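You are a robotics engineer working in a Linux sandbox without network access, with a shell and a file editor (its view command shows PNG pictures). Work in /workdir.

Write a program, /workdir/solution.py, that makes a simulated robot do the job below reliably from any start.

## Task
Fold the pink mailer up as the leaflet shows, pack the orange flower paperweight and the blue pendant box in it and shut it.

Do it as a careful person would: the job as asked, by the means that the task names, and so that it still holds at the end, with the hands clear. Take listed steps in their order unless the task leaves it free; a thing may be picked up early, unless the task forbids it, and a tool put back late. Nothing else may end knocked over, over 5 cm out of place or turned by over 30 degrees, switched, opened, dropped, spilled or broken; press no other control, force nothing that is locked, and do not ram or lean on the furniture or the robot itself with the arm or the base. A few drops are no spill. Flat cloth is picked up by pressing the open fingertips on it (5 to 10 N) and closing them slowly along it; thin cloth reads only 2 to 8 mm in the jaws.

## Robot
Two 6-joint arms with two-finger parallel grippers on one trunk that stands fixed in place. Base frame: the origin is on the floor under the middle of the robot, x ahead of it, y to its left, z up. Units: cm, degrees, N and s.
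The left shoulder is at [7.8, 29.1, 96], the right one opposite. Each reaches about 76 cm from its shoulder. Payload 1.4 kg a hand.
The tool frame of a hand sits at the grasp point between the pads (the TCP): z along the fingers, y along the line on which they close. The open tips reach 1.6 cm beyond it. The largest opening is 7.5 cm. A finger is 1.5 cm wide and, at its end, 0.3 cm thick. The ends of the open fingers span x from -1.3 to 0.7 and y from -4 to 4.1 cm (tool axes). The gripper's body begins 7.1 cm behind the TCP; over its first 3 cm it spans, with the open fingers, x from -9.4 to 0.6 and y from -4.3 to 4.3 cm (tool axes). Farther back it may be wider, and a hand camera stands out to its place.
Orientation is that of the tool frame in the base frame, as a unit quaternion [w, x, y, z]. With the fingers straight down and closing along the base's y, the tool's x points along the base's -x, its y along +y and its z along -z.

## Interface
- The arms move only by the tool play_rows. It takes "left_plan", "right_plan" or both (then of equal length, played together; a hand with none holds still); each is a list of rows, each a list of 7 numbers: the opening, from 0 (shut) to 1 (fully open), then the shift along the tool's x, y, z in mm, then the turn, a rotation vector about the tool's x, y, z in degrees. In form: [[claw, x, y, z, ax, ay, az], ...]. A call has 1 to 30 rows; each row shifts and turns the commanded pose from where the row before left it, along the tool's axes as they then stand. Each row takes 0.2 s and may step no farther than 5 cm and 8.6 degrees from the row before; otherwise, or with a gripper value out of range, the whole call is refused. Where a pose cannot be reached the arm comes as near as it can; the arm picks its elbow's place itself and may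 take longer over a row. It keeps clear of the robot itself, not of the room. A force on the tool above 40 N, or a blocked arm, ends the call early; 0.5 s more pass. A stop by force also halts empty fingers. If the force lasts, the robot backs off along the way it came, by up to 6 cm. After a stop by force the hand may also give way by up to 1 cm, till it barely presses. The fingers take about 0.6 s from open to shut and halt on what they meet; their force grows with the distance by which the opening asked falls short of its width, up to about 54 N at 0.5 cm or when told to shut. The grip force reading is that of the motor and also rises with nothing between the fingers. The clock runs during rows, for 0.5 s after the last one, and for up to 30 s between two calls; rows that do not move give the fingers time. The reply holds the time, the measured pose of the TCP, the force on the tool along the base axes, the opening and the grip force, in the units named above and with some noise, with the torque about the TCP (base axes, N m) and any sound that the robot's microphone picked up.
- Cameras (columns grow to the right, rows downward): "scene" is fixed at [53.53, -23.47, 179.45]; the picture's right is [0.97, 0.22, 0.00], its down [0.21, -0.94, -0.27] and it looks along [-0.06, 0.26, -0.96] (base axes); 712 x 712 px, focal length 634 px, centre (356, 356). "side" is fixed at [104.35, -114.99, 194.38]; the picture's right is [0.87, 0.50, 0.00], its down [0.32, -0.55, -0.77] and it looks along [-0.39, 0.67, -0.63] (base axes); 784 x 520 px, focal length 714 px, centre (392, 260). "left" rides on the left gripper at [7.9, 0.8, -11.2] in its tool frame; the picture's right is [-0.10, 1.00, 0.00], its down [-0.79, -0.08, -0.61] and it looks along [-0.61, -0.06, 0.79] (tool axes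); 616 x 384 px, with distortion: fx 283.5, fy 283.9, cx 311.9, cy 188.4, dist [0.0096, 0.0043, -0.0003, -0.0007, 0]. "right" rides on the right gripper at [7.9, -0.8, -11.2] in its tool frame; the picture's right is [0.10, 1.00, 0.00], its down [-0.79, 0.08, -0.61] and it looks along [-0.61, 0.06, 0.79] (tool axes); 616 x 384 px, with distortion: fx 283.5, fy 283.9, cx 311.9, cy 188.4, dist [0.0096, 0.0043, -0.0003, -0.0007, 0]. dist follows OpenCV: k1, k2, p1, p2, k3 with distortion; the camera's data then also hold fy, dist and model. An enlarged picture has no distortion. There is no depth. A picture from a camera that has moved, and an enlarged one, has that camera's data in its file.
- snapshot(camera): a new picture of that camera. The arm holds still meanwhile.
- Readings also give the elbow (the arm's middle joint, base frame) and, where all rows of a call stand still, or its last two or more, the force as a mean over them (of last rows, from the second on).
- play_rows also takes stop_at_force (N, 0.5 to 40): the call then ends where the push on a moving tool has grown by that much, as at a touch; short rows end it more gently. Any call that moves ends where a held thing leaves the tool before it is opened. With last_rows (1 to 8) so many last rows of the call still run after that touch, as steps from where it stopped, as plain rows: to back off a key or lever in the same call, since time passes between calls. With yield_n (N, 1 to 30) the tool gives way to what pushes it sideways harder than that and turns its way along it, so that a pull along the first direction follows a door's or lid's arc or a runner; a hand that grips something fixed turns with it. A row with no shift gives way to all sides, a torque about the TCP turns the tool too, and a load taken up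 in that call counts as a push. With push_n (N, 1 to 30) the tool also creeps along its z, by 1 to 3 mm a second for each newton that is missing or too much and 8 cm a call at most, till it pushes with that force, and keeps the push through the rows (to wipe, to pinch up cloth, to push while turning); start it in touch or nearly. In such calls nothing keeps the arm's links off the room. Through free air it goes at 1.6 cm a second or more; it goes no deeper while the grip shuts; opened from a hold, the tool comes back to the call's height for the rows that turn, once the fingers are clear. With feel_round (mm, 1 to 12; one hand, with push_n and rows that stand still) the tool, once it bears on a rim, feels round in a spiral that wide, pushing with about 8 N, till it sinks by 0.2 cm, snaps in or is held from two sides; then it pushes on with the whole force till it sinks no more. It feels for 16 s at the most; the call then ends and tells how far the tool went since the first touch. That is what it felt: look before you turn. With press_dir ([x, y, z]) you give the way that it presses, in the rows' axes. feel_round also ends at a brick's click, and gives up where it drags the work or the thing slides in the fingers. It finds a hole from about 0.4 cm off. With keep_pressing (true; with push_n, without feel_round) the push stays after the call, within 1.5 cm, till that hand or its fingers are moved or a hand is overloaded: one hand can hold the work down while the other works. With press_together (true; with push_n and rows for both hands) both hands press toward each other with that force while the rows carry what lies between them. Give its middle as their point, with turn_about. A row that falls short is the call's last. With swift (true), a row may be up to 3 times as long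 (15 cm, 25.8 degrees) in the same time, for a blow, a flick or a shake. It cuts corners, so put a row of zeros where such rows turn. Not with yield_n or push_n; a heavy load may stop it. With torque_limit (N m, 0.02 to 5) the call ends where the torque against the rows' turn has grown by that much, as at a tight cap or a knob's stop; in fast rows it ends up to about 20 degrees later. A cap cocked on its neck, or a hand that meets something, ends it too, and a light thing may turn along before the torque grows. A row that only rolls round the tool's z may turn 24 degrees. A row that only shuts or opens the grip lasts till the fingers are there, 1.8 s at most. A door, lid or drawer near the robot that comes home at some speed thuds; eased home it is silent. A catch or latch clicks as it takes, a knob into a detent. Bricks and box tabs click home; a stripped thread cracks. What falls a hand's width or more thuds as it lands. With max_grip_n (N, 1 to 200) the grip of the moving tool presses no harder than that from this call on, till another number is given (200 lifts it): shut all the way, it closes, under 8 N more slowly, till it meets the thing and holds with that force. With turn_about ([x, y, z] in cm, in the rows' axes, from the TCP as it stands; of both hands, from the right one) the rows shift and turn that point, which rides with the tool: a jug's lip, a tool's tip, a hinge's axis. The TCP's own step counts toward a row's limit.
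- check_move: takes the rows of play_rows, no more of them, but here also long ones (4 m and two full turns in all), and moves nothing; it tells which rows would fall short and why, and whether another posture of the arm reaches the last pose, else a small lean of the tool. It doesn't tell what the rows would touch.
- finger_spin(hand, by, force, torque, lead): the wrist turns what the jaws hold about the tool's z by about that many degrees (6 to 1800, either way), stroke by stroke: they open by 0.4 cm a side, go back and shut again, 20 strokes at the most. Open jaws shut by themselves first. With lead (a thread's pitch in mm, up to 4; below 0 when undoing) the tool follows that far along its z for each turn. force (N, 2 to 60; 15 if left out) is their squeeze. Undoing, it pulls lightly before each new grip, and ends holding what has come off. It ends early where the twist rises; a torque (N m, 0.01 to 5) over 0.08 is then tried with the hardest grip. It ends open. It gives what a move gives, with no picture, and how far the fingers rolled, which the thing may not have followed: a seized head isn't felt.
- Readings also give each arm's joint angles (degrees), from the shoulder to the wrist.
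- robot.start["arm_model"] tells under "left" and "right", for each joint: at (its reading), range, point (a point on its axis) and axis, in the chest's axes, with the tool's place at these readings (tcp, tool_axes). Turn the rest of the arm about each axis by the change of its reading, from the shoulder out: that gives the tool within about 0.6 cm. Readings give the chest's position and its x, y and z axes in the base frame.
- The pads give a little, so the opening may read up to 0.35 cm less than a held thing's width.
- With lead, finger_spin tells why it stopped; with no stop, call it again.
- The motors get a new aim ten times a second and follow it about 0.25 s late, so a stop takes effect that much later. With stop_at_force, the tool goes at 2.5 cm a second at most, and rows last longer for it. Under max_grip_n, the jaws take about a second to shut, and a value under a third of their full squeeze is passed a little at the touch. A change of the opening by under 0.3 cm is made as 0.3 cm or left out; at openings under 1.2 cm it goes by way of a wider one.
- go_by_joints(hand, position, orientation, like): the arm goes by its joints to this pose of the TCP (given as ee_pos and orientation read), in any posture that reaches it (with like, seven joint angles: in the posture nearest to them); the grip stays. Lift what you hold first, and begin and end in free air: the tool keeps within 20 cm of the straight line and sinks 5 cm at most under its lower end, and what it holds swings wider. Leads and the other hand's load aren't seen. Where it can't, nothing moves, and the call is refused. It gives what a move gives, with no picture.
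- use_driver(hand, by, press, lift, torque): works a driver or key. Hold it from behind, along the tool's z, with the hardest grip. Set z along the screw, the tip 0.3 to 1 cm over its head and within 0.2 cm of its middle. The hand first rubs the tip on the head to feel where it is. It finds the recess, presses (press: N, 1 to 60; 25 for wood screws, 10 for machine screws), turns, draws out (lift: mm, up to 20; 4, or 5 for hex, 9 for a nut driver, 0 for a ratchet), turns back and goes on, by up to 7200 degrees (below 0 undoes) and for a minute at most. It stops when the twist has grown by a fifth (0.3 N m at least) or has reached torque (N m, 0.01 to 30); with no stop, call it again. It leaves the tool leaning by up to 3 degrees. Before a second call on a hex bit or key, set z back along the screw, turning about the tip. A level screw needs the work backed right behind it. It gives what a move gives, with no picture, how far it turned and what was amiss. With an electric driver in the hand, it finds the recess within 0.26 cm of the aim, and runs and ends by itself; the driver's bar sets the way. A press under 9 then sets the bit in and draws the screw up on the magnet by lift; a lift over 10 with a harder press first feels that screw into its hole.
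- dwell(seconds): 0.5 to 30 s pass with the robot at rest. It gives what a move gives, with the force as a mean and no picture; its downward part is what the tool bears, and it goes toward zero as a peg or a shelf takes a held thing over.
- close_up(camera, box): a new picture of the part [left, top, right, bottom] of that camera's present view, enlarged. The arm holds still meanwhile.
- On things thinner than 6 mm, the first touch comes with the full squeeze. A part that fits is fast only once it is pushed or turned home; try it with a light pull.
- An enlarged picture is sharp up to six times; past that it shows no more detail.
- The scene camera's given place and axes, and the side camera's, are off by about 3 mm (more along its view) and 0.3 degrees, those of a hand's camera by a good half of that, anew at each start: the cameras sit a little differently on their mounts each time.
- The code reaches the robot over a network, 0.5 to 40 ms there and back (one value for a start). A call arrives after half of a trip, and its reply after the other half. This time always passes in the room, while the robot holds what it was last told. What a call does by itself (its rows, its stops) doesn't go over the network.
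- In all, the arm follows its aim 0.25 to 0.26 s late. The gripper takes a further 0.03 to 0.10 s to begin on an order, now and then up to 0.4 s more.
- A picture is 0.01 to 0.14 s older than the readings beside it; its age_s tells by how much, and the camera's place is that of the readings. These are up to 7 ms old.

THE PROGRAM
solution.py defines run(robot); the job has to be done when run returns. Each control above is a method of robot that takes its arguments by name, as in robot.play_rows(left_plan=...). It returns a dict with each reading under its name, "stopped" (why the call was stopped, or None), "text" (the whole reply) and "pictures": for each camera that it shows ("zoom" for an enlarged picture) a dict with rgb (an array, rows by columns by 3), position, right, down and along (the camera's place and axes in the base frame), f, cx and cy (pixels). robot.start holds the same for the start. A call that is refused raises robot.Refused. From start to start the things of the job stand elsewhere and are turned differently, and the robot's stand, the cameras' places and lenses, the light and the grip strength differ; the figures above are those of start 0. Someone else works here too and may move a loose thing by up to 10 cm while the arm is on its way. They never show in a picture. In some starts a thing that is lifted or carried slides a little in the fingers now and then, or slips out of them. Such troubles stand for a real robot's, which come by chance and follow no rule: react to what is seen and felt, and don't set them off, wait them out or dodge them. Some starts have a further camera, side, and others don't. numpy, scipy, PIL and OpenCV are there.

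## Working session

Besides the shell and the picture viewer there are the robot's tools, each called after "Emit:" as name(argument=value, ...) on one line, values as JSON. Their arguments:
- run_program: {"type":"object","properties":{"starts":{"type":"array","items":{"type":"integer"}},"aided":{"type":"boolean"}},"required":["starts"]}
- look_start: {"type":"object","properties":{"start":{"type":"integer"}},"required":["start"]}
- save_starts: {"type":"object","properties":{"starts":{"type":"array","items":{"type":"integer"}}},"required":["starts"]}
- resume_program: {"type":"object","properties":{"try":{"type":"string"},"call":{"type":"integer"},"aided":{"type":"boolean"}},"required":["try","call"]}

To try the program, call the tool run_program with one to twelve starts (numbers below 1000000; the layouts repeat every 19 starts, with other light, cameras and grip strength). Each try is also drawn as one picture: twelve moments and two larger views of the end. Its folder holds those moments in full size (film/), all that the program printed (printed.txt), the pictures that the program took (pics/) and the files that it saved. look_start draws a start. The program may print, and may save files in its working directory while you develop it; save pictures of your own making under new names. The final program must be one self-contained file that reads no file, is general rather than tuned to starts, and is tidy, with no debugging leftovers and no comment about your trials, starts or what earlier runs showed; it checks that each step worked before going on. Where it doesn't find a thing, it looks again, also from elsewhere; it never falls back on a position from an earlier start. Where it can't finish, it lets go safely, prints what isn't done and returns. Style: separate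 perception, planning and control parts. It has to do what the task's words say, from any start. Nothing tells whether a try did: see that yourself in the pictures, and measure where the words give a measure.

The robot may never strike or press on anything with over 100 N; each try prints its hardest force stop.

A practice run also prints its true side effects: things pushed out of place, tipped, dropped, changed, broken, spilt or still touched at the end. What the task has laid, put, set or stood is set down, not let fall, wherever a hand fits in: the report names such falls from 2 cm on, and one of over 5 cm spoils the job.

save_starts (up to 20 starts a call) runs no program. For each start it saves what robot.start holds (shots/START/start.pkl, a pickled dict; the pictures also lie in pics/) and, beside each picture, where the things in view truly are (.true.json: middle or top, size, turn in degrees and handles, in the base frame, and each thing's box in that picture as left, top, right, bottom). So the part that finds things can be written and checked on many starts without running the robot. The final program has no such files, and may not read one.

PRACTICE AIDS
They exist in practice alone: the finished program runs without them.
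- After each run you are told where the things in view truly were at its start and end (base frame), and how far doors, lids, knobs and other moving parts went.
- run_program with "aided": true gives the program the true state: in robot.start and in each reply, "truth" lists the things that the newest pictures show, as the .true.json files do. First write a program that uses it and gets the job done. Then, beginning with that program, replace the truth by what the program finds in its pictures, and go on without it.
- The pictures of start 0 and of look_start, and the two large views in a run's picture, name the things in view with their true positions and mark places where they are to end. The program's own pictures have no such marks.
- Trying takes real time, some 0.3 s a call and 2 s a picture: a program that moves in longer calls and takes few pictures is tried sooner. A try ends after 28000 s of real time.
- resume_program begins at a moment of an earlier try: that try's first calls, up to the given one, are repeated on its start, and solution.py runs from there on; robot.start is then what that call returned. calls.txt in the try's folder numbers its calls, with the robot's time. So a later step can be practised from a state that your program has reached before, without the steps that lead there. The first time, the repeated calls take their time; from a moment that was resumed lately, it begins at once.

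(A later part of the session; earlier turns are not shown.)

```bash
cd /workdir && cat src/b_eyes.py src/c_plan.py
```

```text
# ============================================================================ perception: the cameras


FINGER_ENDS = np.array([(0.6, 3.97, 0.05), (0.6, -3.97, 0.05)])  # of open fingers, as the hand's camera sees them


def find_finger_end(view, near):
    """The pixel at which a dark finger ends against something light; not a number where there is no such end."""
    u, v = np.int32(near)
    window = view.bright[v - 16:v + 30, u - 20:u + 21]
    dark, light = np.percentile(window[-5:], 15), np.median(window[:4])
    cover = np.clip((0.75 * light + 0.25 * dark - window) / max(0.5 * (light - dark), 0.01), 0, 1)
    widths, rows = cover.sum(1), np.arange(len(cover))
    if light < 2.2 * dark or widths[:3].max() > 1:
        return np.full(2, np.nan)
    end = np.interp(2.5, np.maximum.accumulate(widths), rows)
    middles = cover @ np.arange(41) / np.maximum(widths, 0.1)
    return np.array([u - 20 + np.interp(end + np.arange(2, 7), rows, middles).mean(), v - 16 + end])


class Eyes:
    """Takes pictures, and knows by how much the cameras' given places are off."""

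    def __init__(self, robot, arms):
        self.robot, self.arms = robot, arms
        self.lenses = {camera: View(robot.start["pictures"][camera]) for camera in ("scene", *SIDE)}
        self.errors = {camera: np.zeros(6) for camera in self.lenses}
        self.mounts = {}
        for hand, arm in arms.items():
            view, (tip, R) = self.lenses[hand], arm.read_pose
            self.mounts[hand] = (view.eye - tip) @ R, R.T @ view.axes

    def corrected(self, camera, view, error, misreading=None):
        """A view from where its camera truly is."""
        view = copy.copy(view)
        if camera in SIDE:
            (tip, R), (place, axes) = (misreading or self.arms[camera].misreading).true_pose(view.joints), self.mounts[camera]
            view.eye, view.axes = tip + R @ place, R @ axes
        view.eye, view.axes = view.eye + view.axes @ error[:3], view.axes @ rot_exp(error[3:])
        return view

    def window(self, camera, around, half):
        """The part of a camera's picture that reaches so far round a point."""
        lens = copy.copy(self.lenses[camera])
        if camera in SIDE:
            (tip, R), (place, axes) = self.arms[camera].pose, self.mounts[camera]
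            lens.eye, lens.axes = tip + R @ place, R @ axes
        middle, reach = lens.project(around), half * lens.f / lens.depth(around)
        box = np.clip([middle - reach, middle + reach], 0, lens.size)
        return [int(edge) for edge in box.ravel()] if (box[1] - box[0]).min() > 40 else None

    def as_given(self, camera, around=None, half=0.0):
        """A camera's whole view, or an enlarged part of it."""
        box = half and self.window(camera, around, half)
        view = View(self.robot.close_up(camera=camera, box=box)["pictures"]["zoom"] if box else self.robot.snapshot(camera=camera)["pictures"][camera])
        if camera in SIDE:
            place, axes = self.mounts[camera]
            R = view.axes @ axes.T
            view.joints = inverse(camera, view.eye - R @ place, R)[0] - JOINT_PLAY * self.arms[camera].rub
        return view

    def view(self, camera, around=None, half=0.0):
        return self.corrected(camera, self.as_given(camera, around, half), self.errors[camera])

    def view_of(self, mailer, camera="scene"):
        points = rim_points(mailer, slice(None))[0]
        middle = (points.min(0) + points.max(0)) / 2
        return self.view(camera, middle, np.linalg.norm(points - middle, axis=1).max() + 2)

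    def in_place(self, mailer):
        """Whether the mailer still lies where it is taken to be."""
        view = self.view_of(mailer)
        seen = fit_place(view, mailer)
        share, count = agreement(view, seen)
        return count < 40 or share > 0.4 and np.linalg.norm(seen.origin - mailer.origin) < 0.45 and abs(seen.yaw - mailer.yaw) < 2

    def mounting_error(self, hand, views):
        """How far a hand's camera sits from its given place, by where it sees the open fingers, and how unsure that is."""
        (place, axes), lens = self.mounts[hand], self.lenses[hand]
        ends = (FINGER_ENDS - place) @ axes
        pixels = lambda shift: lens.centre + lens.f * (ends - shift)[:, :2] / (ends - shift)[:, 2:]
        seen = np.array([[find_finger_end(view, near) for near in pixels(0)] for view in views]).reshape(-1, 2, 2)
        if np.isfinite(seen).sum(0).min() < 2:
            return np.zeros(3), 0.2
        return least_squares(lambda shift: (pixels(shift) - np.nanmedian(seen, 0)).ravel(), np.zeros(3)).x, 0.04

    def calibrate(self, mailer, shots):
        """Finds the cameras' errors and the arms' misreadings for which pictures, as given, all show the same mailer."""
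        mounts = {hand: self.mounting_error(hand, [view for camera, view in shots if camera == hand]) for hand in SIDE}

        def parts(x):
            errors, misreadings = {"scene": x[3:9]}, {"scene": None}
            for hand, values in zip(SIDE, x[9:].reshape(2, 15)):
                errors[hand], misreadings[hand] = values[:6] + np.r_[mounts[hand][0], 0, 0, 0], Misreading(hand, values[6:12], values[12:])
            return errors, misreadings

        def model(x):
            state, (errors, misreadings) = nudged(mailer, x[:3]), parts(x)
            return [(state, self.corrected(camera, view, errors[camera], misreadings[camera])) for camera, view in shots]

        spreads = [1, 1, 1, 0.3, 0.3, 0.5, 0.3, 0.3, 0.3]
        for hand in SIDE:
            spreads += [mounts[hand][1]] * 3 + [0.17] * 3 + [0.4] * 3 + [2.5] * 3 + [0.4, 0.3, 0.2]
        x = adjust(model, spreads, (4, 4, 3, 2, 1.4, 1, 0.7, 0.5, 0.4, 0.3, 0.3))
        self.errors, misreadings = parts(x)
        for hand, arm in self.arms.items():
            arm.learn(misreadings[hand])
        return [agreement(view, state, 0.5)[0] for state, view in model(x)]


# ============================================================================ planning

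REST = np.array([-9, -12, 102, 78, 72, -66.0])  # an arm that is out of the way, with its camera on the work
NO_LOAD = np.zeros(6)
EASY, FAIR, RISKY = 45, 70, 130  # costs of plans


class Stuck(Exception):
    """A step can't be planned or didn't work."""


class Moved(Stuck):
    """A thing isn't where it was seen."""


def hand_attitudes():
    leans = [np.eye(3)]
    for tilt in range(8, 73, 8):
        count = 4 * max(2, round(tilt / 8 + 0.6))
        leans += [turn(np.array([cos(a), sin(a), 0]), tilt) for a in np.arange(count) * 360 / count]
    return np.array([lean @ turn(Z, roll) @ FINGERS_DOWN for lean in leans for roll in range(0, 360, 30)])


ATTITUDES = hand_attitudes()


def tip_reach(R, way, gap=0.0):
    """How far the fingertips' ends stand out from their middle along a way."""
    along = np.abs(way @ R)
    return 0.55 * along[..., 0] + (0.22 + gap / 2) * along[..., 1]


class Scene:
    """What the arms have to keep clear of."""

    def __init__(self, mailer, things, table=None):
        self.mailer, self.things, self.table = mailer, things, table
        self.misreadings = {hand: Misreading(hand) for hand in SIDE}

    def having(self, mailer):
        scene = copy.copy(self)
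        scene.mailer = mailer
        return scene

    def without(self, name):
        scene = copy.copy(self)
        scene.things = {other: block for other, block in self.things.items() if other != name}
        return scene

    def distance(self, points):
        """How far points are from the table, the mailer and the things."""
        things = [block.distance(points) for block in self.things.values()]
        return np.min([points[..., 2] - TABLE, *self.mailer.distances(points).values(), *things], 0)

    def room_for(self, places):
        """How far the mailer, at places (x, y, yaw), would be from the things, and its base from the table's edge."""
        mailer, places = self.mailer, np.asarray(places, float)
        origins, axes = np.insert(places[..., None, :2], 2, TABLE, -1), transpose(turn(Z, places[..., 2]))
        rim = origins + (rim_points(mailer, slice(None, None, 7))[0] - mailer.origin) @ mailer.axes @ axes
        base = origins + PANELS["base"][3] @ axes
        outside = [block for block in self.things.values() if np.linalg.norm(block.centre - mailer.origin) > WALL_U]
        return np.min([-self.table.distance(base).max(-1)] + [block.distance(rim).min(-1) for block in (BEAM, *outside)], 0)

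    def clearance(self, balls, mailer=None, touching=(), other=None):
        """Spare room of arm postures, in cm beyond what is needed."""
        room, near_tip = trunk_clearance(balls)[..., None], np.minimum(0.12 * FROM_TIP, 1)
        for name, block in self.things.items():
            gaps = block.distance(balls) - RADII - near_tip
            room = np.minimum(room, np.where(FROM_TIP < 8, 9, gaps) if name in touching else gaps)
        gaps = balls[..., 2] - TABLE
        for name, distance in (mailer or self.mailer).distances(balls).items():
            gaps = np.minimum(gaps, np.where(FROM_TIP < 7, 9, distance) if name in touching else distance)
        gaps = (gaps - RADII) / np.maximum(near_tip, 0.3) - 0.6
        room = np.minimum(room, np.where(FROM_TIP < (2 if touching else 0), 9, gaps)).min(-1)
        return room if other is None else np.minimum(room, arm_clearance(balls, other))


def trunk_clearance(balls):
    return (np.minimum(BEAM.distance(balls), MAST.distance(balls)) - RADII)[..., 2:].min(-1) - 2


def arm_clearance(balls, other):
    """Spare room between postures of one arm and one or more of the other."""
    other = other.reshape(-1, 3)
    other = np.c_[other, np.resize(RADII, len(other))]
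    other = np.float32(other[np.unique(np.round(other / 0.6), axis=0, return_index=True)[1]])
    near, far = np.float32(balls - other[0, :3]), other[:, :3] - other[0, :3]
    squares = (near**2).sum(-1)[..., None] + (far**2).sum(-1) - 2 * near @ far.T
    return ((np.sqrt(np.abs(squares)) - other[:, 3]).min(-1) - RADII).min(-1) - 1.3


def tightness(room):
    return np.where(room < 0, 40 - 20 * room, 0) + 1.5 * np.maximum(2 - room, 0) ** 2


class Station:
    """A place that the fingertips have to pass, with what is asked of the hand there.

    place and liking are functions of the hand's attitudes; liking is a cost, about 1 for a fair one.
    load is the push that is planned there, strain the hardest that it may come to.
    """

    def __init__(self, place, liking, gap=0.0, mailer=None, touching=(), load=NO_LOAD, steady=1.0, turned=np.eye(3), attitudes=None):
        self.place = place if callable(place) else lambda R: np.broadcast_to(place, R.shape[:-1])
        self.liking, self.gap, self.mailer, self.touching, self.steady = liking, gap, mailer, touching, steady
        self.load, self.turned, self.attitudes = np.r_[load, 0, 0, 0][:6], turned, attitudes
        self.strain = self.load

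    def straining(self, more):
        station = copy.copy(self)
        station.strain = self.strain + np.r_[more, 0, 0, 0][:6]
        return station


class Course:
    """The attitudes in which one hand can pass a row of stations.

    A soft arm pushes by being sent beyond where it is, so that posture needs room as well as the true one.
    """

    def __init__(self, scene, hand, stations, attitudes=None, keep=360):
        self.hand, self.stations, self.options = hand, stations, []
        usual = scene.mailer.axes @ ATTITUDES if attitudes is None else attitudes
        for station in stations:
            attitudes = usual if station.attitudes is None else station.attitudes
            R = station.turned @ attitudes
            tips = station.place(R)
            q, spare = inverse(hand, tips, R)
            cost = station.liking(R) + tightness((spare - 7) / 5)
            best = np.argsort(cost)[:keep]
            best = best[cost[best] <= max(35, cost.min())]
            sent = scene.misreadings[hand].reading(tips[best], R[best])
            sent += give(hand, sent, station.strain)
            balls = arm_balls(hand, np.stack([q[best], sent], 1), station.gap)
            room = np.minimum(scene.clearance(balls[:, 0], station.mailer, station.touching), trunk_clearance(balls[:, 1]) + 0.5)
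            cost = cost[best] + tightness(np.minimum(room, (to_limits(sent) - 3) / 2))
            self.options.append((cost, q[best], tips[best], attitudes[best], balls if station.strain.any() else balls[:, :1]))

    def best(self, other=None, start=None):
        """(cost, poses, spheres) of the best way through, past the other arm's spheres."""
        total, trail, before = None, [], None
        for station, (cost, q, _, R, balls) in zip(self.stations, self.options):
            if other is not None:
                cost = cost + tightness(arm_clearance(balls, other).min(-1))
            if total is None:
                total = cost if start is None else cost + np.abs(q - start).max(1) / 120
            else:
                swing = np.degrees(np.arccos(np.clip((np.einsum("aij,bij->ab", R, before[1]) - 1) / 2, -1, 1)))
                jump = np.abs(q[:, None] - before[0]).max(-1)
                step = total + station.steady * (swing / 25 + (swing / 22) ** 2) + 50 * (jump > 70)
                trail.append(step.argmin(1))
                total = cost + step.min(1)
            before = q, R
        picks = [total.argmin()]
        for back in trail[::-1]:
            picks.insert(0, back[picks[0]])
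        chosen = [[part[k] for part in option] for option, k in zip(self.options, picks)]
        poses = [Pose(c[2], s.turned @ c[3], s.gap, s.load) for c, s in zip(chosen, self.stations)]
        return total.min(), poses, np.array([c[4][[0, -1]] for c in chosen])


class Pose:
    """An aim for one hand: fingertips, attitude, opening and the push (N, N cm) to exert."""

    def __init__(self, tip, R, gap, load=NO_LOAD):
        self.tip, self.R, self.gap, self.load = np.array(tip, float), R, gap, np.r_[load, 0, 0, 0][:6]

    def but(self, shift=0.0, gap=None, load=None):
        return Pose(self.tip + shift, self.R, self.gap if gap is None else gap, self.load if load is None else load)

    def toward(self, other, share):
        R = self.R @ rot_exp(share * rot_log(self.R.T @ other.R))
        return Pose(self.tip + share * (other.tip - self.tip), R, other.gap, self.load + share * (other.load - self.load))


def finely(poses, step):
    path = poses[:1]
    for a, b in zip(poses, poses[1:]):
        count = int(max(np.linalg.norm(b.tip - a.tip), np.linalg.norm(rot_log(a.R.T @ b.R)) / 25) / step) + 1
        path += [a.toward(b, (k + 1) / count) for k in range(count)]
    return path


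def plan_transit(scene, hand, start, goal, gap, other, cargo=None):
    """Joint angles that lead an arm, with any points that it carries, from one posture to another through free air."""

    def room(q):
        spare = scene.clearance(arm_balls(hand, q, gap), other=other)
        if cargo is None:
            return spare
        tips, R = forward(hand, q)
        return np.minimum(spare, scene.distance(tips[:, None] + cargo @ transpose(R)).min(-1) - 0.6)

    nodes = [start, goal, REST]
    for end in (start, goal):
        tip, R = forward(hand, end)
        home = unit((forward(hand, REST)[0] - tip) * [1, 1, 0])
        for shift in (4 * Z, 10 * Z, 18 * Z, -6 * R[:, 2], 6 * home + 3 * Z, 10 * home + 12 * Z, 5 * X + 6 * Z):
            nodes.append(inverse(hand, tip + shift, R)[0])
    chance = np.random.default_rng(0)
    mix = chance.dirichlet([1, 1, 0.7], 90) @ np.array(nodes[:3])
    nodes = np.r_[nodes, mix + chance.normal(0, [12, 14, 14, 18, 18, 25], mix.shape)]
    spare = room(nodes)
    usable = (spare > 1) & (nodes > JOINT_RANGE[:, 0] + 6).all(1) & (nodes < JOINT_RANGE[:, 1] - 6).all(1) & (nodes[:, 2] > 30)
    usable[:2] = True
    nodes, spare = nodes[usable], spare[usable]
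    length = (np.abs(nodes[:, None] - nodes) * [1.5, 1.5, 1.5, 1, 1, 0.8]).max(-1) + 8
    checked = set()
    for _ in range(250):
        route = shortest_route(length)
        if route is None:
            break
        for a, b in zip(route, route[1:]):
            if (a, b) not in checked:
                checked.add((a, b))
                share = np.linspace(0, 1, int(length[a, b] / 3) + 2)
                ramp = share * length[a, b] / 15
                need = np.minimum(np.minimum(spare[a] - 0.2 + ramp, spare[b] - 0.2 + ramp[::-1]), 1)
                if (room(nodes[a] + share[:, None] * (nodes[b] - nodes[a])) < need).any():
                    length[a, b] = length[b, a] = np.inf
                    break
        else:
            return nodes[route[1:]]
    raise Stuck(f"no free way for the {hand} arm")


def shortest_route(length):
    """The shortest way from node 0 to node 1 of a graph, or None."""
    total, back = length[0].copy(), np.zeros(len(length), int)
    for _ in range(5):
        step = total[:, None] + length
        better = step.min(0) < total
        back, total = np.where(better, step.argmin(0), back), np.minimum(total, step.min(0))
    route = [1]
    while route[0]:
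        route.insert(0, back[route[0]])
    return route if np.isfinite(total[1]) else None
```

```bash
cd /workdir && cat src/e_steps.py
```

```text
# ============================================================================ planning: ways to touch and hold

FRONT, BACK, LID, TUCK = "front wall", "back wall", "lid", "tuck flap"
BOTH_FINGERS = np.r_[FINGER_BALLS, FINGER_BALLS * [1, -1, 1, 1]]


def angle_between(a, b):
    return np.degrees(np.arccos(np.clip((a * b).sum(-1), -1, 1)))


def beyond(x, limit, width):
    return (np.maximum(x - limit, 0) / width) ** 2


def rise(R, way):
    """The angle by which a hand, from its tips to its wrist, runs along a way."""
    return 90 - angle_between(-R[..., 2], way)


def whichever(R):
    return np.zeros(len(R))


def upright(width):
    return lambda R: (angle_between(-R[..., 2], Z) / width) ** 2


def with_jaws(closing, pointing):
    """Both attitudes in which the jaws close along one way and point along another."""
    return np.array([np.c_[np.cross(y, pointing), y, pointing] for y in (closing, -closing)])


def swung(attitudes, axis, angles):
    return (turn(axis, np.array(angles))[:, None] @ attitudes).reshape(-1, 3, 3)


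PRESS_GAP = 5.0
LEVEL_JAWS = swung(swung(FINGERS_DOWN, Y, range(-56, 57, 8)), Z, range(0, 360, 15))


def on_face(point, normal, gap=0.0):
    return lambda R: point + normal * (gap + tip_reach(R, normal))[..., None]


def outward(panel):
    """+1 for a panel of the right side, -1 for one of the left."""
    return 1 if panel.startswith("right") else -1


def side_flap(side):
    return side + " outer wall", side + " wall top", side + " inner wall"


def pushing(mailer, panel, u, v, also=()):
    """The station at which shut fingertips push on a panel's outer face."""
    origin, axes = mailer.frames()[panel]
    point, normal, sides = mailer.on(panel, u, v), -axes[:, 2], PANEL_SIDES[panel]

    def stand_off(R):
        local = (point + BOTH_FINGERS[:, :3] @ transpose(R) - origin) @ axes
        beside = np.maximum((local[..., :2] @ sides[:, :2].T + sides[:, 2]).max(-1), 0)
        bulge = BOTH_FINGERS[:, 3] ** 2 - beside**2
        return np.maximum(tip_reach(R, normal), np.where(bulge > 0, np.sqrt(np.abs(bulge)) + local[..., 2], -9).max(-1))

    def liking(R):
        return ((stand_off(R) - tip_reach(R, normal)) / 0.9) ** 2 + beyond(-rise(R, normal), -8, 25) + upright(55)(R)

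    place = lambda R: point + normal * (CARD / 2 + stand_off(R))[..., None]
    return Station(place, liking, mailer=mailer, touching=(panel, *also))


def round_the_edge(first, panel):
    """Stations that lead from beyond a panel's free edge to behind it."""
    axes = first.mailer.frames()[panel][1]
    behind, past = -1.1 * axes[:, 2], 2.5 * axes @ PANELS[panel][2]
    station = lambda shift, back, touching: Station(
        lambda R: first.place(R) + shift - back * R[..., 2], first.liking, mailer=first.mailer, touching=touching, steady=20, attitudes=first.attitudes)
    return [station(behind + past, 3, ()), station(behind + past, 0, ()), station(behind, 0, (panel,))]


def under_the_edge(mailer, panel, spots, liking, attitudes=None):
    """Stations that slide shut fingertips under a raised edge, clear of the table, on which they would jam."""
    return [Station(on_face(mailer.at(u, v), Z, height), liking, touching=(panel,), steady=20, attitudes=attitudes)
            for (u, v), height in zip(spots, (2.5, 0.5, 0.5))]


def short_of(point, pointing=-Z, clear=4.5):
    """The place from which a hand goes straight onto a point, well beyond the edge that it will pass."""
    return lambda R: point - R[..., 2] * clear / np.maximum(R[..., 2] @ pointing, 0.5)[..., None]


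class Hold:
    """A way for the helping hand to keep the mailer in place: it presses with a force, or pinches."""

    def __init__(self, stations, attitudes=None, press=3.0, pinch=0.0, thickness=CARD):
        self.stations, self.attitudes, self.press, self.pinch, self.thickness = stations, attitudes, press, pinch, thickness


def pressing_base(mailer, spots, states, front=-HALF_DEPTH):
    """The holds that press on the base, behind a line, with both tips of the open jaws, so that it can't turn either."""
    holds = []
    for u, v in spots:
        fits = lambda R, v=v: beyond(np.abs(R[..., 1] @ mailer.way(0, PRESS_GAP / 2)), v - front, 0.15)
        above = Station(on_face(mailer.at(u, v, 2.5), Z, CARD), lambda R, fits=fits: upright(38)(R) + fits(R), PRESS_GAP, touching=("base",))
        down = [Station(on_face(mailer.at(u, v), Z, CARD), upright(38 * len(states)), PRESS_GAP, state, ("base",), steady=30) for state in states]
        holds.append(Hold([above, *down], mailer.axes @ LEVEL_JAWS, press=19))
    return holds


def pinching(mailer, panel, spots, states, pointing=None, also=()):
    normal = mailer.facing(panel)
    pointing = -mailer.frames()[panel][1] @ PANELS[panel][2] if pointing is None else pointing
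    attitudes = swung(with_jaws(normal, pointing), normal, range(-60, 61, 10))
    holds, touching = [], (panel, *also)
    for spot in spots:
        point = mailer.on(panel, *spot)
        stations = [Station(short_of(point, pointing), upright(45), 3, mailer),
                    Station(point, whichever, 3, mailer, touching, steady=30)]
        stations += [Station(point, whichever, CARD, state, touching, steady=30) for state in states]
        holds.append(Hold(stations, attitudes, pinch=25))
    return holds


def pinching_side(mailer, side, states):
    """The holds that pinch a finished side wall from above."""
    across, touching, holds = mailer.way(1, 0), (*side_flap(side), side + " front ear", side + " back ear"), []
    attitudes = swung(with_jaws(across, -Z), across, range(-30, 61, 5))
    for v in (-1.5, 1):
        point = mailer.at(outward(side) * 8.45, v, 3.2)
        stations = [Station(short_of(point), upright(60), 3.5, mailer),
                    Station(point, whichever, 3.5, mailer, touching, steady=30)]
        stations += [Station(point, whichever, 1, state, touching, steady=30) for state in states]
        holds.append(Hold(stations, attitudes, press=8, pinch=15, thickness=1))
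    return holds


class Plan:
    """The poses of the working hand for one step, and of the helping hand if there is one."""

    def __init__(self, cost, hand, poses, hold=None, hold_poses=None):
        self.cost, self.hand, self.poses, self.hold, self.hold_poses = cost, hand, poses, hold, hold_poses


RESTING = {hand: arm_balls(hand, REST, 0) for hand in SIDE}


def plan_alone(scene, hand, stations, attitudes=None):
    cost, poses, _ = Course(scene, hand, stations, attitudes).best(RESTING[OTHER[hand]], REST)
    return Plan(cost, hand, poses)


def plan_with_help(scene, hand, stations, holds, attitudes=None):
    work = Course(scene, hand, stations, attitudes)
    cost, poses, free = work.best()
    plans = [Plan(cost + 300, hand, poses)]
    push = max((station.strain[:3] * [1, 1, 0] for station in stations), key=np.linalg.norm)
    for rank, hold in enumerate(holds):
        if cost + rank + 3 < min(cheapest(plans).cost, RISKY):
            *first, last = hold.stations
            pressing = [last.straining(force - hold.press * Z * (not last.load.any())) for force in (0 * push, -push)]
            helper = Course(scene, OTHER[hand], first + pressing, hold.attitudes)
            balls = helper.best(free[::max(1, len(free) // 4)], REST)[2]
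            work_cost, poses, balls = work.best(balls[-2:], REST)
            hold_cost, hold_poses, _ = helper.best(balls, REST)
            plans.append(Plan(work_cost + hold_cost + rank, hand, poses, hold, hold_poses[:-1]))
    return cheapest(plans)


def cheapest(plans):
    return min(plans, key=lambda plan: plan.cost)


# ============================================================================ planning: the steps

SPRING_BACK = 0.6  # the share of a fold that stays
STRADDLE_GAP, STRADDLE_PRESS = 7.4, 26
PROPPED = 85  # the back wall's angle at which its ear fits under a side wall's top, and its wing is clear of it
CREASED, ROLLED = (52, 55, 36), (90, 80, 100)  # the folds of a side flap
TABLE_FRICTION = 0.3
FREE_EDGES = {FRONT: [(3, -10.37), (-3, -10.37)], "inner wall": [(19.88, -2.4), (19.88, 2.4)], "back ear": [(13.22, 7.3)]}


def plan_lift_edge(scene, panel, roll):
    """One fingertip stands behind a flat panel's crease, the other at its edge; the hand then rolls over the first."""
    mailer = scene.mailer
    out = mailer.axes @ PANELS[panel][2]
    along = np.cross(out, Z)
    attitudes = swung(with_jaws(out, -Z), out, range(-30, 31, 6))
    plans = []
    for u, v in FREE_EDGES[panel.replace("left ", "").replace("right ", "")]:
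        foot = mailer.at(u * PANELS[panel][2][0] or u, v, CARD) - out * (STRADDLE_GAP - 0.8)

        def place(height, foot=foot):
            return lambda R: foot + R[..., 1] * np.sign(R[..., 1] @ out)[..., None] * STRADDLE_GAP / 2 + Z * (height + 0.55 * np.abs(R[..., 2, :1]))

        stations = [Station(place(height), lambda R: (R[..., 2, 0] / 0.3) ** 2, STRADDLE_GAP, touching=tuple(PANELS), steady=60, turned=turn(along, angle))
                    for height, angle in ((2.5, -2.5), (0, -2.5), (0, roll / 2), (0, roll), (3, roll))]
        down = -STRADDLE_PRESS * Z
        stations[1:4] = [station.straining(np.r_[down, share * np.cross(-out * STRADDLE_GAP / 2, down)]) for station, share in zip(stations[1:4], (0.5, 0.9, 0.8))]
        for hand in SIDE:
            plans.append(plan_alone(scene, hand, stations, attitudes))
            plans[-1].foot, plans[-1].along, plans[-1].roll = foot, along, roll
    return cheapest(plans)


def fold_angles(start, top, step):
    return np.linspace(start, top, int(np.ceil((top - start) / step)) + 1)


def as_sweep(plan, mailer, panel, angles, force):
    """Marks a plan as one whose last poses push a panel through these angles, with about that force."""
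    plan.panel, plan.angles, plan.force = panel, angles, force
    plan.ways = [mailer.folded({panel: angle}).facing(panel) for angle in angles]
    return plan


def plan_front_wall(scene, top):
    mailer = scene.mailer
    out, start = mailer.way(0, -1), mailer.folds[FRONT]
    angles = np.r_[fold_angles(start + 10, 125, 23), fold_angles(125, top, 12)[1:]]
    low = lambda R: beyond(-rise(R, out), -38, 5) + upright(60)(R) + (R[..., 0] @ out / 0.4) ** 2
    plans = []
    for hand, s in SIDE.items():
        u, stations = -2.7 * s, []
        for angle in angles:
            state = mailer.folded({FRONT: angle})
            normal = -state.facing(FRONT)
            way, least = (out, 14) if angle < 100 else (normal, 12)
            liking = low if angle < 35 else lambda R, way=way, least=least: beyond(-rise(R, way), -least, 8) + upright(50)(R)
            seen = state.folded({FRONT: angle + 25}) if angle < 100 else state
            station = Station(on_face(state.on(FRONT, u, -9.3), normal, CARD / 2), liking, mailer=seen, touching=(FRONT,))
            stations.append(station.straining(-normal * np.interp(angle, [130, 150], [7.5, 14])))
        entry = under_the_edge(mailer, FRONT, [(u, -12.5), (u, -11.8), (u, -9.4)], low)
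        if start > 40:
            entry = round_the_edge(pushing(mailer, FRONT, u, -9.3), FRONT)
        holds = pressing_base(mailer, [(s * a, 2.8) for a in (-0.5, 1.5, 3.5)], [mailer, mailer.folded({FRONT: top})], front=0.9)
        plans.append(plan_with_help(scene, hand, entry + stations, holds))
    return as_sweep(cheapest(plans), mailer, FRONT, angles, 4.5)


def about_back_crease(mailer, angle):
    return turn(mailer.way(1, 0), angle - mailer.folds[BACK])


def ear_stroke(mailer, ear, top):
    """Stations at which the open jaws slide onto an ear that is a little raised, and turn the back wall up by it."""
    s, slant = outward(ear), 48
    held, wall = mailer.folded({ear: slant}), mailer.frames()[BACK][1]
    gap = np.clip((4.73 * sin(min(mailer.folds[ear], slant)) + 0.8) / cos(slant), 2.6, 4.5)
    depth = (0.2 + gap / 2 * cos(slant)) / sin(slant)
    grip = lambda state: state.on(ear, s * (EAR_U + depth), 7.4)
    normal, touching, out = held.facing(ear), (ear, BACK), wall @ [s, 0, 0]
    attitudes = swung(with_jaws(normal, -held.frames()[ear][1] @ [s, 0, 0]), normal, range(-50, 51, 5))
    stations = [Station(grip(held) + shift, whichever, gap, state, touching, steady=steady, attitudes=attitudes)
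                for shift, state, steady in ((4.3 * out + 2.5 * wall[:, 2], mailer, 0), (3.9 * out, mailer, 50), (0, held, 50))]
    for angle in fold_angles(mailer.folds[BACK], top, 16)[1:]:
        state = held.folded({BACK: angle})
        stations.append(Station(grip(state), upright(120), CARD, state, touching, NO_LOAD, 50, about_back_crease(mailer, angle), attitudes))
    return stations


def plan_back_wall(scene, ear):
    """The wrist needs two strokes for it; the base is held all the while, since it would tip up between them."""
    states = [scene.mailer] + [scene.mailer.folded({BACK: 21, ear: 26})] * int(scene.mailer.folds[BACK] < 14)
    strokes = [ear_stroke(state, ear, top) for state, top in zip(states, (52, 88)[-len(states):])]
    stations = sum(strokes, [])
    holds = pressing_base(scene.mailer, [(-outward(ear) * u, 0) for u in (1, 3, 5)], [station.mailer for station in stations[::3]] + [stations[-1].mailer])
    plan = plan_with_help(scene, ear.split()[0], stations, holds)
    plan.strokes = list(zip(states, (plan.poses[:len(strokes[0])], plan.poses[len(strokes[0]):])))
    return plan


def plan_ear(scene, ear, top):
    mailer, s, is_front = scene.mailer, outward(ear), "front" in ear
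    if is_front:  # the ear would jam on the base if its wall tipped inward
        mailer = mailer.folded({FRONT: 86})
        holds = pinching(mailer, FRONT, [(-s * u, -8.2) for u in (3, 5.5)], [mailer])
    else:
        holds = pressing_base(mailer, [(-s * u, 0) for u in (1, 3, 5)], [mailer])
    angles = np.r_[mailer.folds[ear], fold_angles(mailer.folds[ear] + 10, top, 27)]
    wall = mailer.folds[PANELS[ear][0]]
    first = np.clip((0.8 + 1.9 * cos(wall)) / max(sin(wall), 0.1), 2.4, 3.6)
    height = lambda angle: (-1 if is_front else 1) * (HALF_DEPTH + np.interp(angle, [0, 60, 150], [first, 2.4, 1.6]))
    stations = [pushing(mailer.folded({ear: angle}), ear, s * 12.0, height(angle)) for angle in angles]
    strained = [station.straining(3.5 * station.mailer.facing(ear)) for station in stations[1:]]
    plan = plan_with_help(scene, ear.split()[0], round_the_edge(stations[0], ear) + strained, holds)
    return as_sweep(plan, mailer, ear, angles[1:], 1)


def propping(mailer, ear, states):
    """The hold that pinches a folded back ear and turns the back wall upright by it."""
    mailer, s, start = mailer.folded({ear: 90}), outward(ear), mailer.folds[BACK]
    grip = lambda angle: mailer.folded({BACK: angle}).on(ear, s * 11.1, 7.6)
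    touching, across = (ear, ear.replace("back", "front")), mailer.way(1, 0)
    stations = [Station(lambda R: grip(start) - 4.5 * R[..., 2], whichever, 3, mailer, touching), Station(grip(start), whichever, 3, mailer, touching, steady=50)]
    steps = [(angle, force, mailer.folded({BACK: angle})) for angle, force in zip(np.linspace(start, PROPPED, 4)[1:], (6, 11, 13))]
    for angle, force, state in steps + [(PROPPED, 13, state) for state in states]:
        stations.append(Station(grip(angle), whichever, CARD, state, touching, -force * Z, 50, about_back_crease(mailer, angle)))
    return Hold(stations, swung(with_jaws(across, -Z), across, range(-20, 31, 4)), press=2, pinch=28)


def crease_top_stations(mailer, side):
    """Shut fingers raise a side flap from under its edge, and end lying across the top of its outer wall."""
    s, (outer, top, inner), v = outward(side), side_flap(side), -1
    out = mailer.way(s, 0)
    touching = (outer, top, inner, side + " front ear", side + " back ear")
    leaning = lambda lean: swung(swung(with_jaws(out, -Z), np.cross(Z, out), [lean]), Z, range(-36, 37, 6))
    liking = lambda R: (R[..., 0] @ out / 0.4) ** 2
    station = lambda place, lean, state: Station(place, liking, 0, state, touching, steady=3, attitudes=leaning(lean))
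    stations = [station(mailer.at(s * u, v, height), 42, mailer) for u, height in ((21.3, 2.7), (21, 0.7), (18.6, 0.7))]
    for folds, reach, lean in (((12, 8, 36), 2.8, 45), ((32, 8, 38), 2.7, 55), ((55, 8, 36), 2.6, 65), ((78, 7, 33), 2.6, 75), ((90, 10, 45), 2.4, 80), ((90, 12, 58), 2.2, 83)):
        state = mailer.folded(dict(zip((outer, top, inner), folds)))
        stations.append(station(on_face(state.on(inner, s * (INNER_U + reach), v), -state.facing(inner), CARD / 2), lean, state))
    stations.append(station(mailer.at(s * 7.1, v, 6.6), 83, mailer.folded({outer: 90, top: 17, inner: 75})).straining(-28 * Z - 9 * out))
    stations.append(station(mailer.at(s * 6.8, v, 5.9), 80, mailer.folded({outer: 90, top: 90, inner: 40})).straining(-26 * Z - 3 * out))
    return stations


def roll_stations(mailer, side):
    """Open jaws take a creased side flap between them, stand its outer wall up and swing its inner wall down."""
    s, (outer, top, inner) = outward(side), side_flap(side)
    out = mailer.way(s, 0)
    touching = (outer, top, inner, side + " front ear", side + " back ear")
    forward_leans = swung(with_jaws(out, -Z), mailer.way(1, 0), range(0, 45, 3))
    inward = lambda tilt: Z * sin(tilt) - out * cos(tilt)

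    def station(place, tilt, gap, state, load):
        attitudes = swung(forward_leans, np.cross(Z, out), [tilt])
        return Station(place, lambda R: (R[..., 2, 0] / 0.9) ** 2, gap, state, touching, load, 3, attitudes=attitudes)

    stations, start = [], mailer.folds[outer]
    for angle, reach, spare, force in ((start, 7.5, 0.9, 0), (start, 3.8, 0.8, 0), (start / 2 + 45, 3.8, 0, 2), (90, 3.7, 0, 3.5)):
        state = mailer.folded({outer: angle})
        outer_tip = state.on(outer, s * (WALL_U + reach), 0, -CARD / 2 - spare)
        stations.append(station(outer_tip + inward(38) * FULL_GAP / 2, 38, FULL_GAP, state, force * state.facing(outer)))
    for swing, reach, tilt in ((88, 3.8, 32), (115, 3.7, 20), (135, 3.6, 10), (150, 3.5, 4), (163, 3.4, 0)):
        state = mailer.folded({outer: 90, top: 0.55 * swing, inner: 0.45 * swing})
        inner_tip = state.on(inner, s * (INNER_U + reach), 0, -CARD)
        gap = (WALL_U + CARD / 2 - (inner_tip - mailer.origin) @ out) / cos(tilt)
        stations.append(station(inner_tip - inward(tilt) * gap / 2, tilt, gap, state, -3 * out - 1.5 * Z))
    return stations + [station(mailer.at(s * 8.4, 0, 2.4), -5, 1.5, mailer.folded({outer: 90, top: 80, inner: 100}), -1.5 * out)]


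def plan_side(scene, side):
    """Creases a side flap's top unless that is done, and rolls the flap in."""
    outer, top, inner = side_flap(side)
    s, mailer = outward(side), scene.mailer
    standing = mailer.folded({BACK: PROPPED + 2})
    first = crease_top_stations(standing, side) if mailer.folds[top] < 30 else []
    second = roll_stations(standing.folded(dict(zip(side_flap(side), CREASED))) if first else standing, side)
    second[0].steady = 0
    states = [station.mailer for station in second[3:8:2]]
    if mailer.folds[OTHER[side] + " outer wall"] < 80:
        holds = [propping(mailer, OTHER[side] + " back ear", states)]
    else:
        holds = pinching_side(mailer, OTHER[side], states)
    plan = plan_with_help(scene, side, first + second, holds)
    plan.creasing, plan.rolling, last = plan.poses[:len(first)], plan.poses[len(first):-1], plan.poses[-1]
    plan.rocking = [Pose(last.tip - mailer.way(s * shift, 0), turn(mailer.way(0, s), tilt) @ last.R, 0, last.load) for shift, tilt in ((0, 7), (0.4, -7))]
    return plan


def holding_tray(mailer, hand, states):
    """The holds by which a hand keeps the finished tray in place."""
    s = outward(hand)
    return pinching(mailer, FRONT, [(s * u, -8.2) for u in (3, -3, 5.5)], states) + pinching_side(mailer, hand, states)


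def plan_turn(scene, hand, panel, spot, leans, top):
    """The jaws pinch a standing flap and turn it about its crease."""
    mailer = scene.mailer
    axes = mailer.frames()[panel][1]
    attitudes = swung(with_jaws(axes[:, 2], -axes @ PANELS[panel][2]), axes[:, 2], leans)
    point, touching = mailer.on(panel, *spot), (panel,)
    stations = [Station(lambda R: point - 4.5 * R[..., 2], whichever, 3.5, touching=touching), Station(point, whichever, 3.5, touching=touching, steady=50)]
    angles = fold_angles(mailer.folds[panel], top, 19)[1:]
    for state in [mailer.folded({panel: angle}) for angle in angles]:
        stations.append(Station(state.on(panel, *spot), upright(150), CARD, state, touching, steady=50, turned=state.frames()[panel][1] @ axes.T))
    plan = plan_with_help(scene, hand, stations, holding_tray(mailer, OTHER[hand], [stations[-1].mailer]), attitudes)
    plan.panel, plan.angles = panel, angles
    return plan


def plan_turn_wing(scene, wing, top):
    s = outward(wing)
    return plan_turn(scene, wing.split()[0], wing, (s * (WING_U + 2.7), 16.3), s * np.arange(45, 81, 5), top)


def plan_turn_tuck_flap(scene, top):
    return cheapest(plan_turn(scene, hand, TUCK, (outward(hand) * 4.5, TUCK_V + 2.3), -outward(hand) * np.arange(0, 91, 10), top) for hand in SIDE)


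def astride_lid(mailer, flap, stroke):
    """Stations at which one finger is behind the lid and the other before it, on a flap.

    The stroke lists (u, v, the lid's fold, the flap's fold, the fingers' room before and behind the lid, their push).
    """
    stations = []
    for u, v, lid, fold, ahead, behind, push in stroke:
        state, turned = mailer.folded({LID: lid, flap: fold}), turn(mailer.way(1, 0), lid - mailer.folds[LID])
        stations.append(Station(state.on(LID, u, v, (ahead - behind) / 2), upright(70), ahead + behind, state, (flap, LID, TUCK), push, 50, turned))
    return stations


def along_lid(mailer, leans):
    axes = mailer.frames()[LID][1]
    return swung(with_jaws(axes[:, 2], -axes[:, 1]), axes[:, 2], leans)


def plan_squeeze_wing(scene, wing):
    """The jaws wipe a half folded wing toward the lid and shut on both."""
    mailer, s, hand = scene.mailer, outward(wing), wing.split()[0]
    inward, start = mailer.way(-s, 0), mailer.folds[wing]
    stations = astride_lid(mailer, wing, [(s * u, v, mailer.folds[LID], fold, ahead, behind, force * inward) for u, v, fold, ahead, behind, force in (
        (13.5, 18.5, start, 2.4, 1.6, 0), (12.2, 16.3, start, 2.4, 1.6, 0), (8.4, 16.3, 90, 2.4, 1.1, 3), (6.6, 16.3, 122, 2.6, 0.6, 3.5),
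        (5.1, 16.3, 135, 2.7, 0.4, 3), (5.1, 16.3, 150, 2.1, 0.15, 1), (5.1, 16.3, 90, 5.2, 2.3, 0), (11, 22, 90, 5.2, 2.3, 0))])
    attitudes = along_lid(mailer, s * np.arange(-55, -14, 5))
    leading = np.maximum(-attitudes[..., 2] @ inward, -(attitudes[..., 2] * cos(40) + attitudes[..., 0] * sin(40)) @ inward)
    plan = plan_with_help(scene, hand, stations, holding_tray(mailer, OTHER[hand], [stations[3].mailer]), attitudes[leading < 0.1])
    plan.shut, plan.held = 5, 5
    return plan


def plan_squeeze_tuck_flap(scene, tipped=62):
    """The jaws wipe the half folded tuck flap toward the lid, shut on both, and tip the lid forward."""
    mailer = scene.mailer
    lid, rest = mailer.folds[LID], max(0.6 * tipped, mailer.folds[LID])
    along = -mailer.frames()[LID][1][:, 1]
    stroke = [(0, TUCK_V + above, lid, fold, ahead, behind, force * along) for above, fold, ahead, behind, force in (
        (5, mailer.folds[TUCK], 2.3, 3.2, 0), (1.8, 62, 2.4, 3.1, 2), (0.1, 92, 2.9, 2.6, 5), (-1.5, 118, 2.9, 2, 5),
        (-2.6, 130, 2.9, 0.6, 5), (-3.0, 134, 3.2, 0.3, 3), (-3.0, 134, 3.2, 0.2, 2))]
    stroke += [(0, TUCK_V - 3.0, angle, 134, 3.2, 0.2, -3 * Z) for angle in np.linspace(lid, tipped, 5)[1:]]
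    stroke += [(0, TUCK_V + above, rest, fold, ahead, behind, NO_LOAD) for above, fold, ahead, behind in (
        (-3.0, 134, 3.2, 0.2), (-3.0, 90, 5.4, 1.1), (2, 84, 5.4, 1.1))]
    plan = cheapest(plan_alone(scene, hand, astride_lid(mailer, TUCK, stroke), along_lid(mailer, range(-35, 36, 5))) for hand in SIDE)
    plan.shut, plan.held = 6, 10
    return plan


def plan_shut(scene):
    """One fingertip presses the lid down while the other keeps the tuck flap in, till that is behind the front wall."""
    mailer, across = scene.mailer, scene.mailer.way(1, 0)
    start, stations = mailer.folds[LID], []
    for angle, lean, gap, above, force in ((start, 0, 7.4, 5, 0), (start, 0, 7.4, 0, 0), (56, 0, 7.4, 0, 2), (56, 0, 5.5, 0, 2), (58, 4, 4.3, 0, 2.5), (59, 8, 3.3, 0, 2.5), (72, 21, 3.3, 0, 3),
                                           (78, 5, 4.5, 0, 3), (90, -3, 4.7, 0, 5), (90, -3, 4.7, 4, 0)):
        state, turned = mailer.folded({LID: max(angle, start)}), turn(across, lean)
        place = state.on(LID, 0, TUCK_V - 3.7, -CARD / 2) + turned @ mailer.way(0, -gap / 2) + above * Z
        stations.append(Station(place, upright(70), gap, state, (LID, TUCK, FRONT), -force * Z, 50, turned))
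    stations[-2] = stations[-2].straining(-13 * Z)
    attitudes = swung(with_jaws(mailer.way(0, 1), -Z), mailer.way(0, 1), range(-24, 25, 6))
    return cheapest(plan_alone(scene, hand, stations, attitudes) for hand in SIDE)
```

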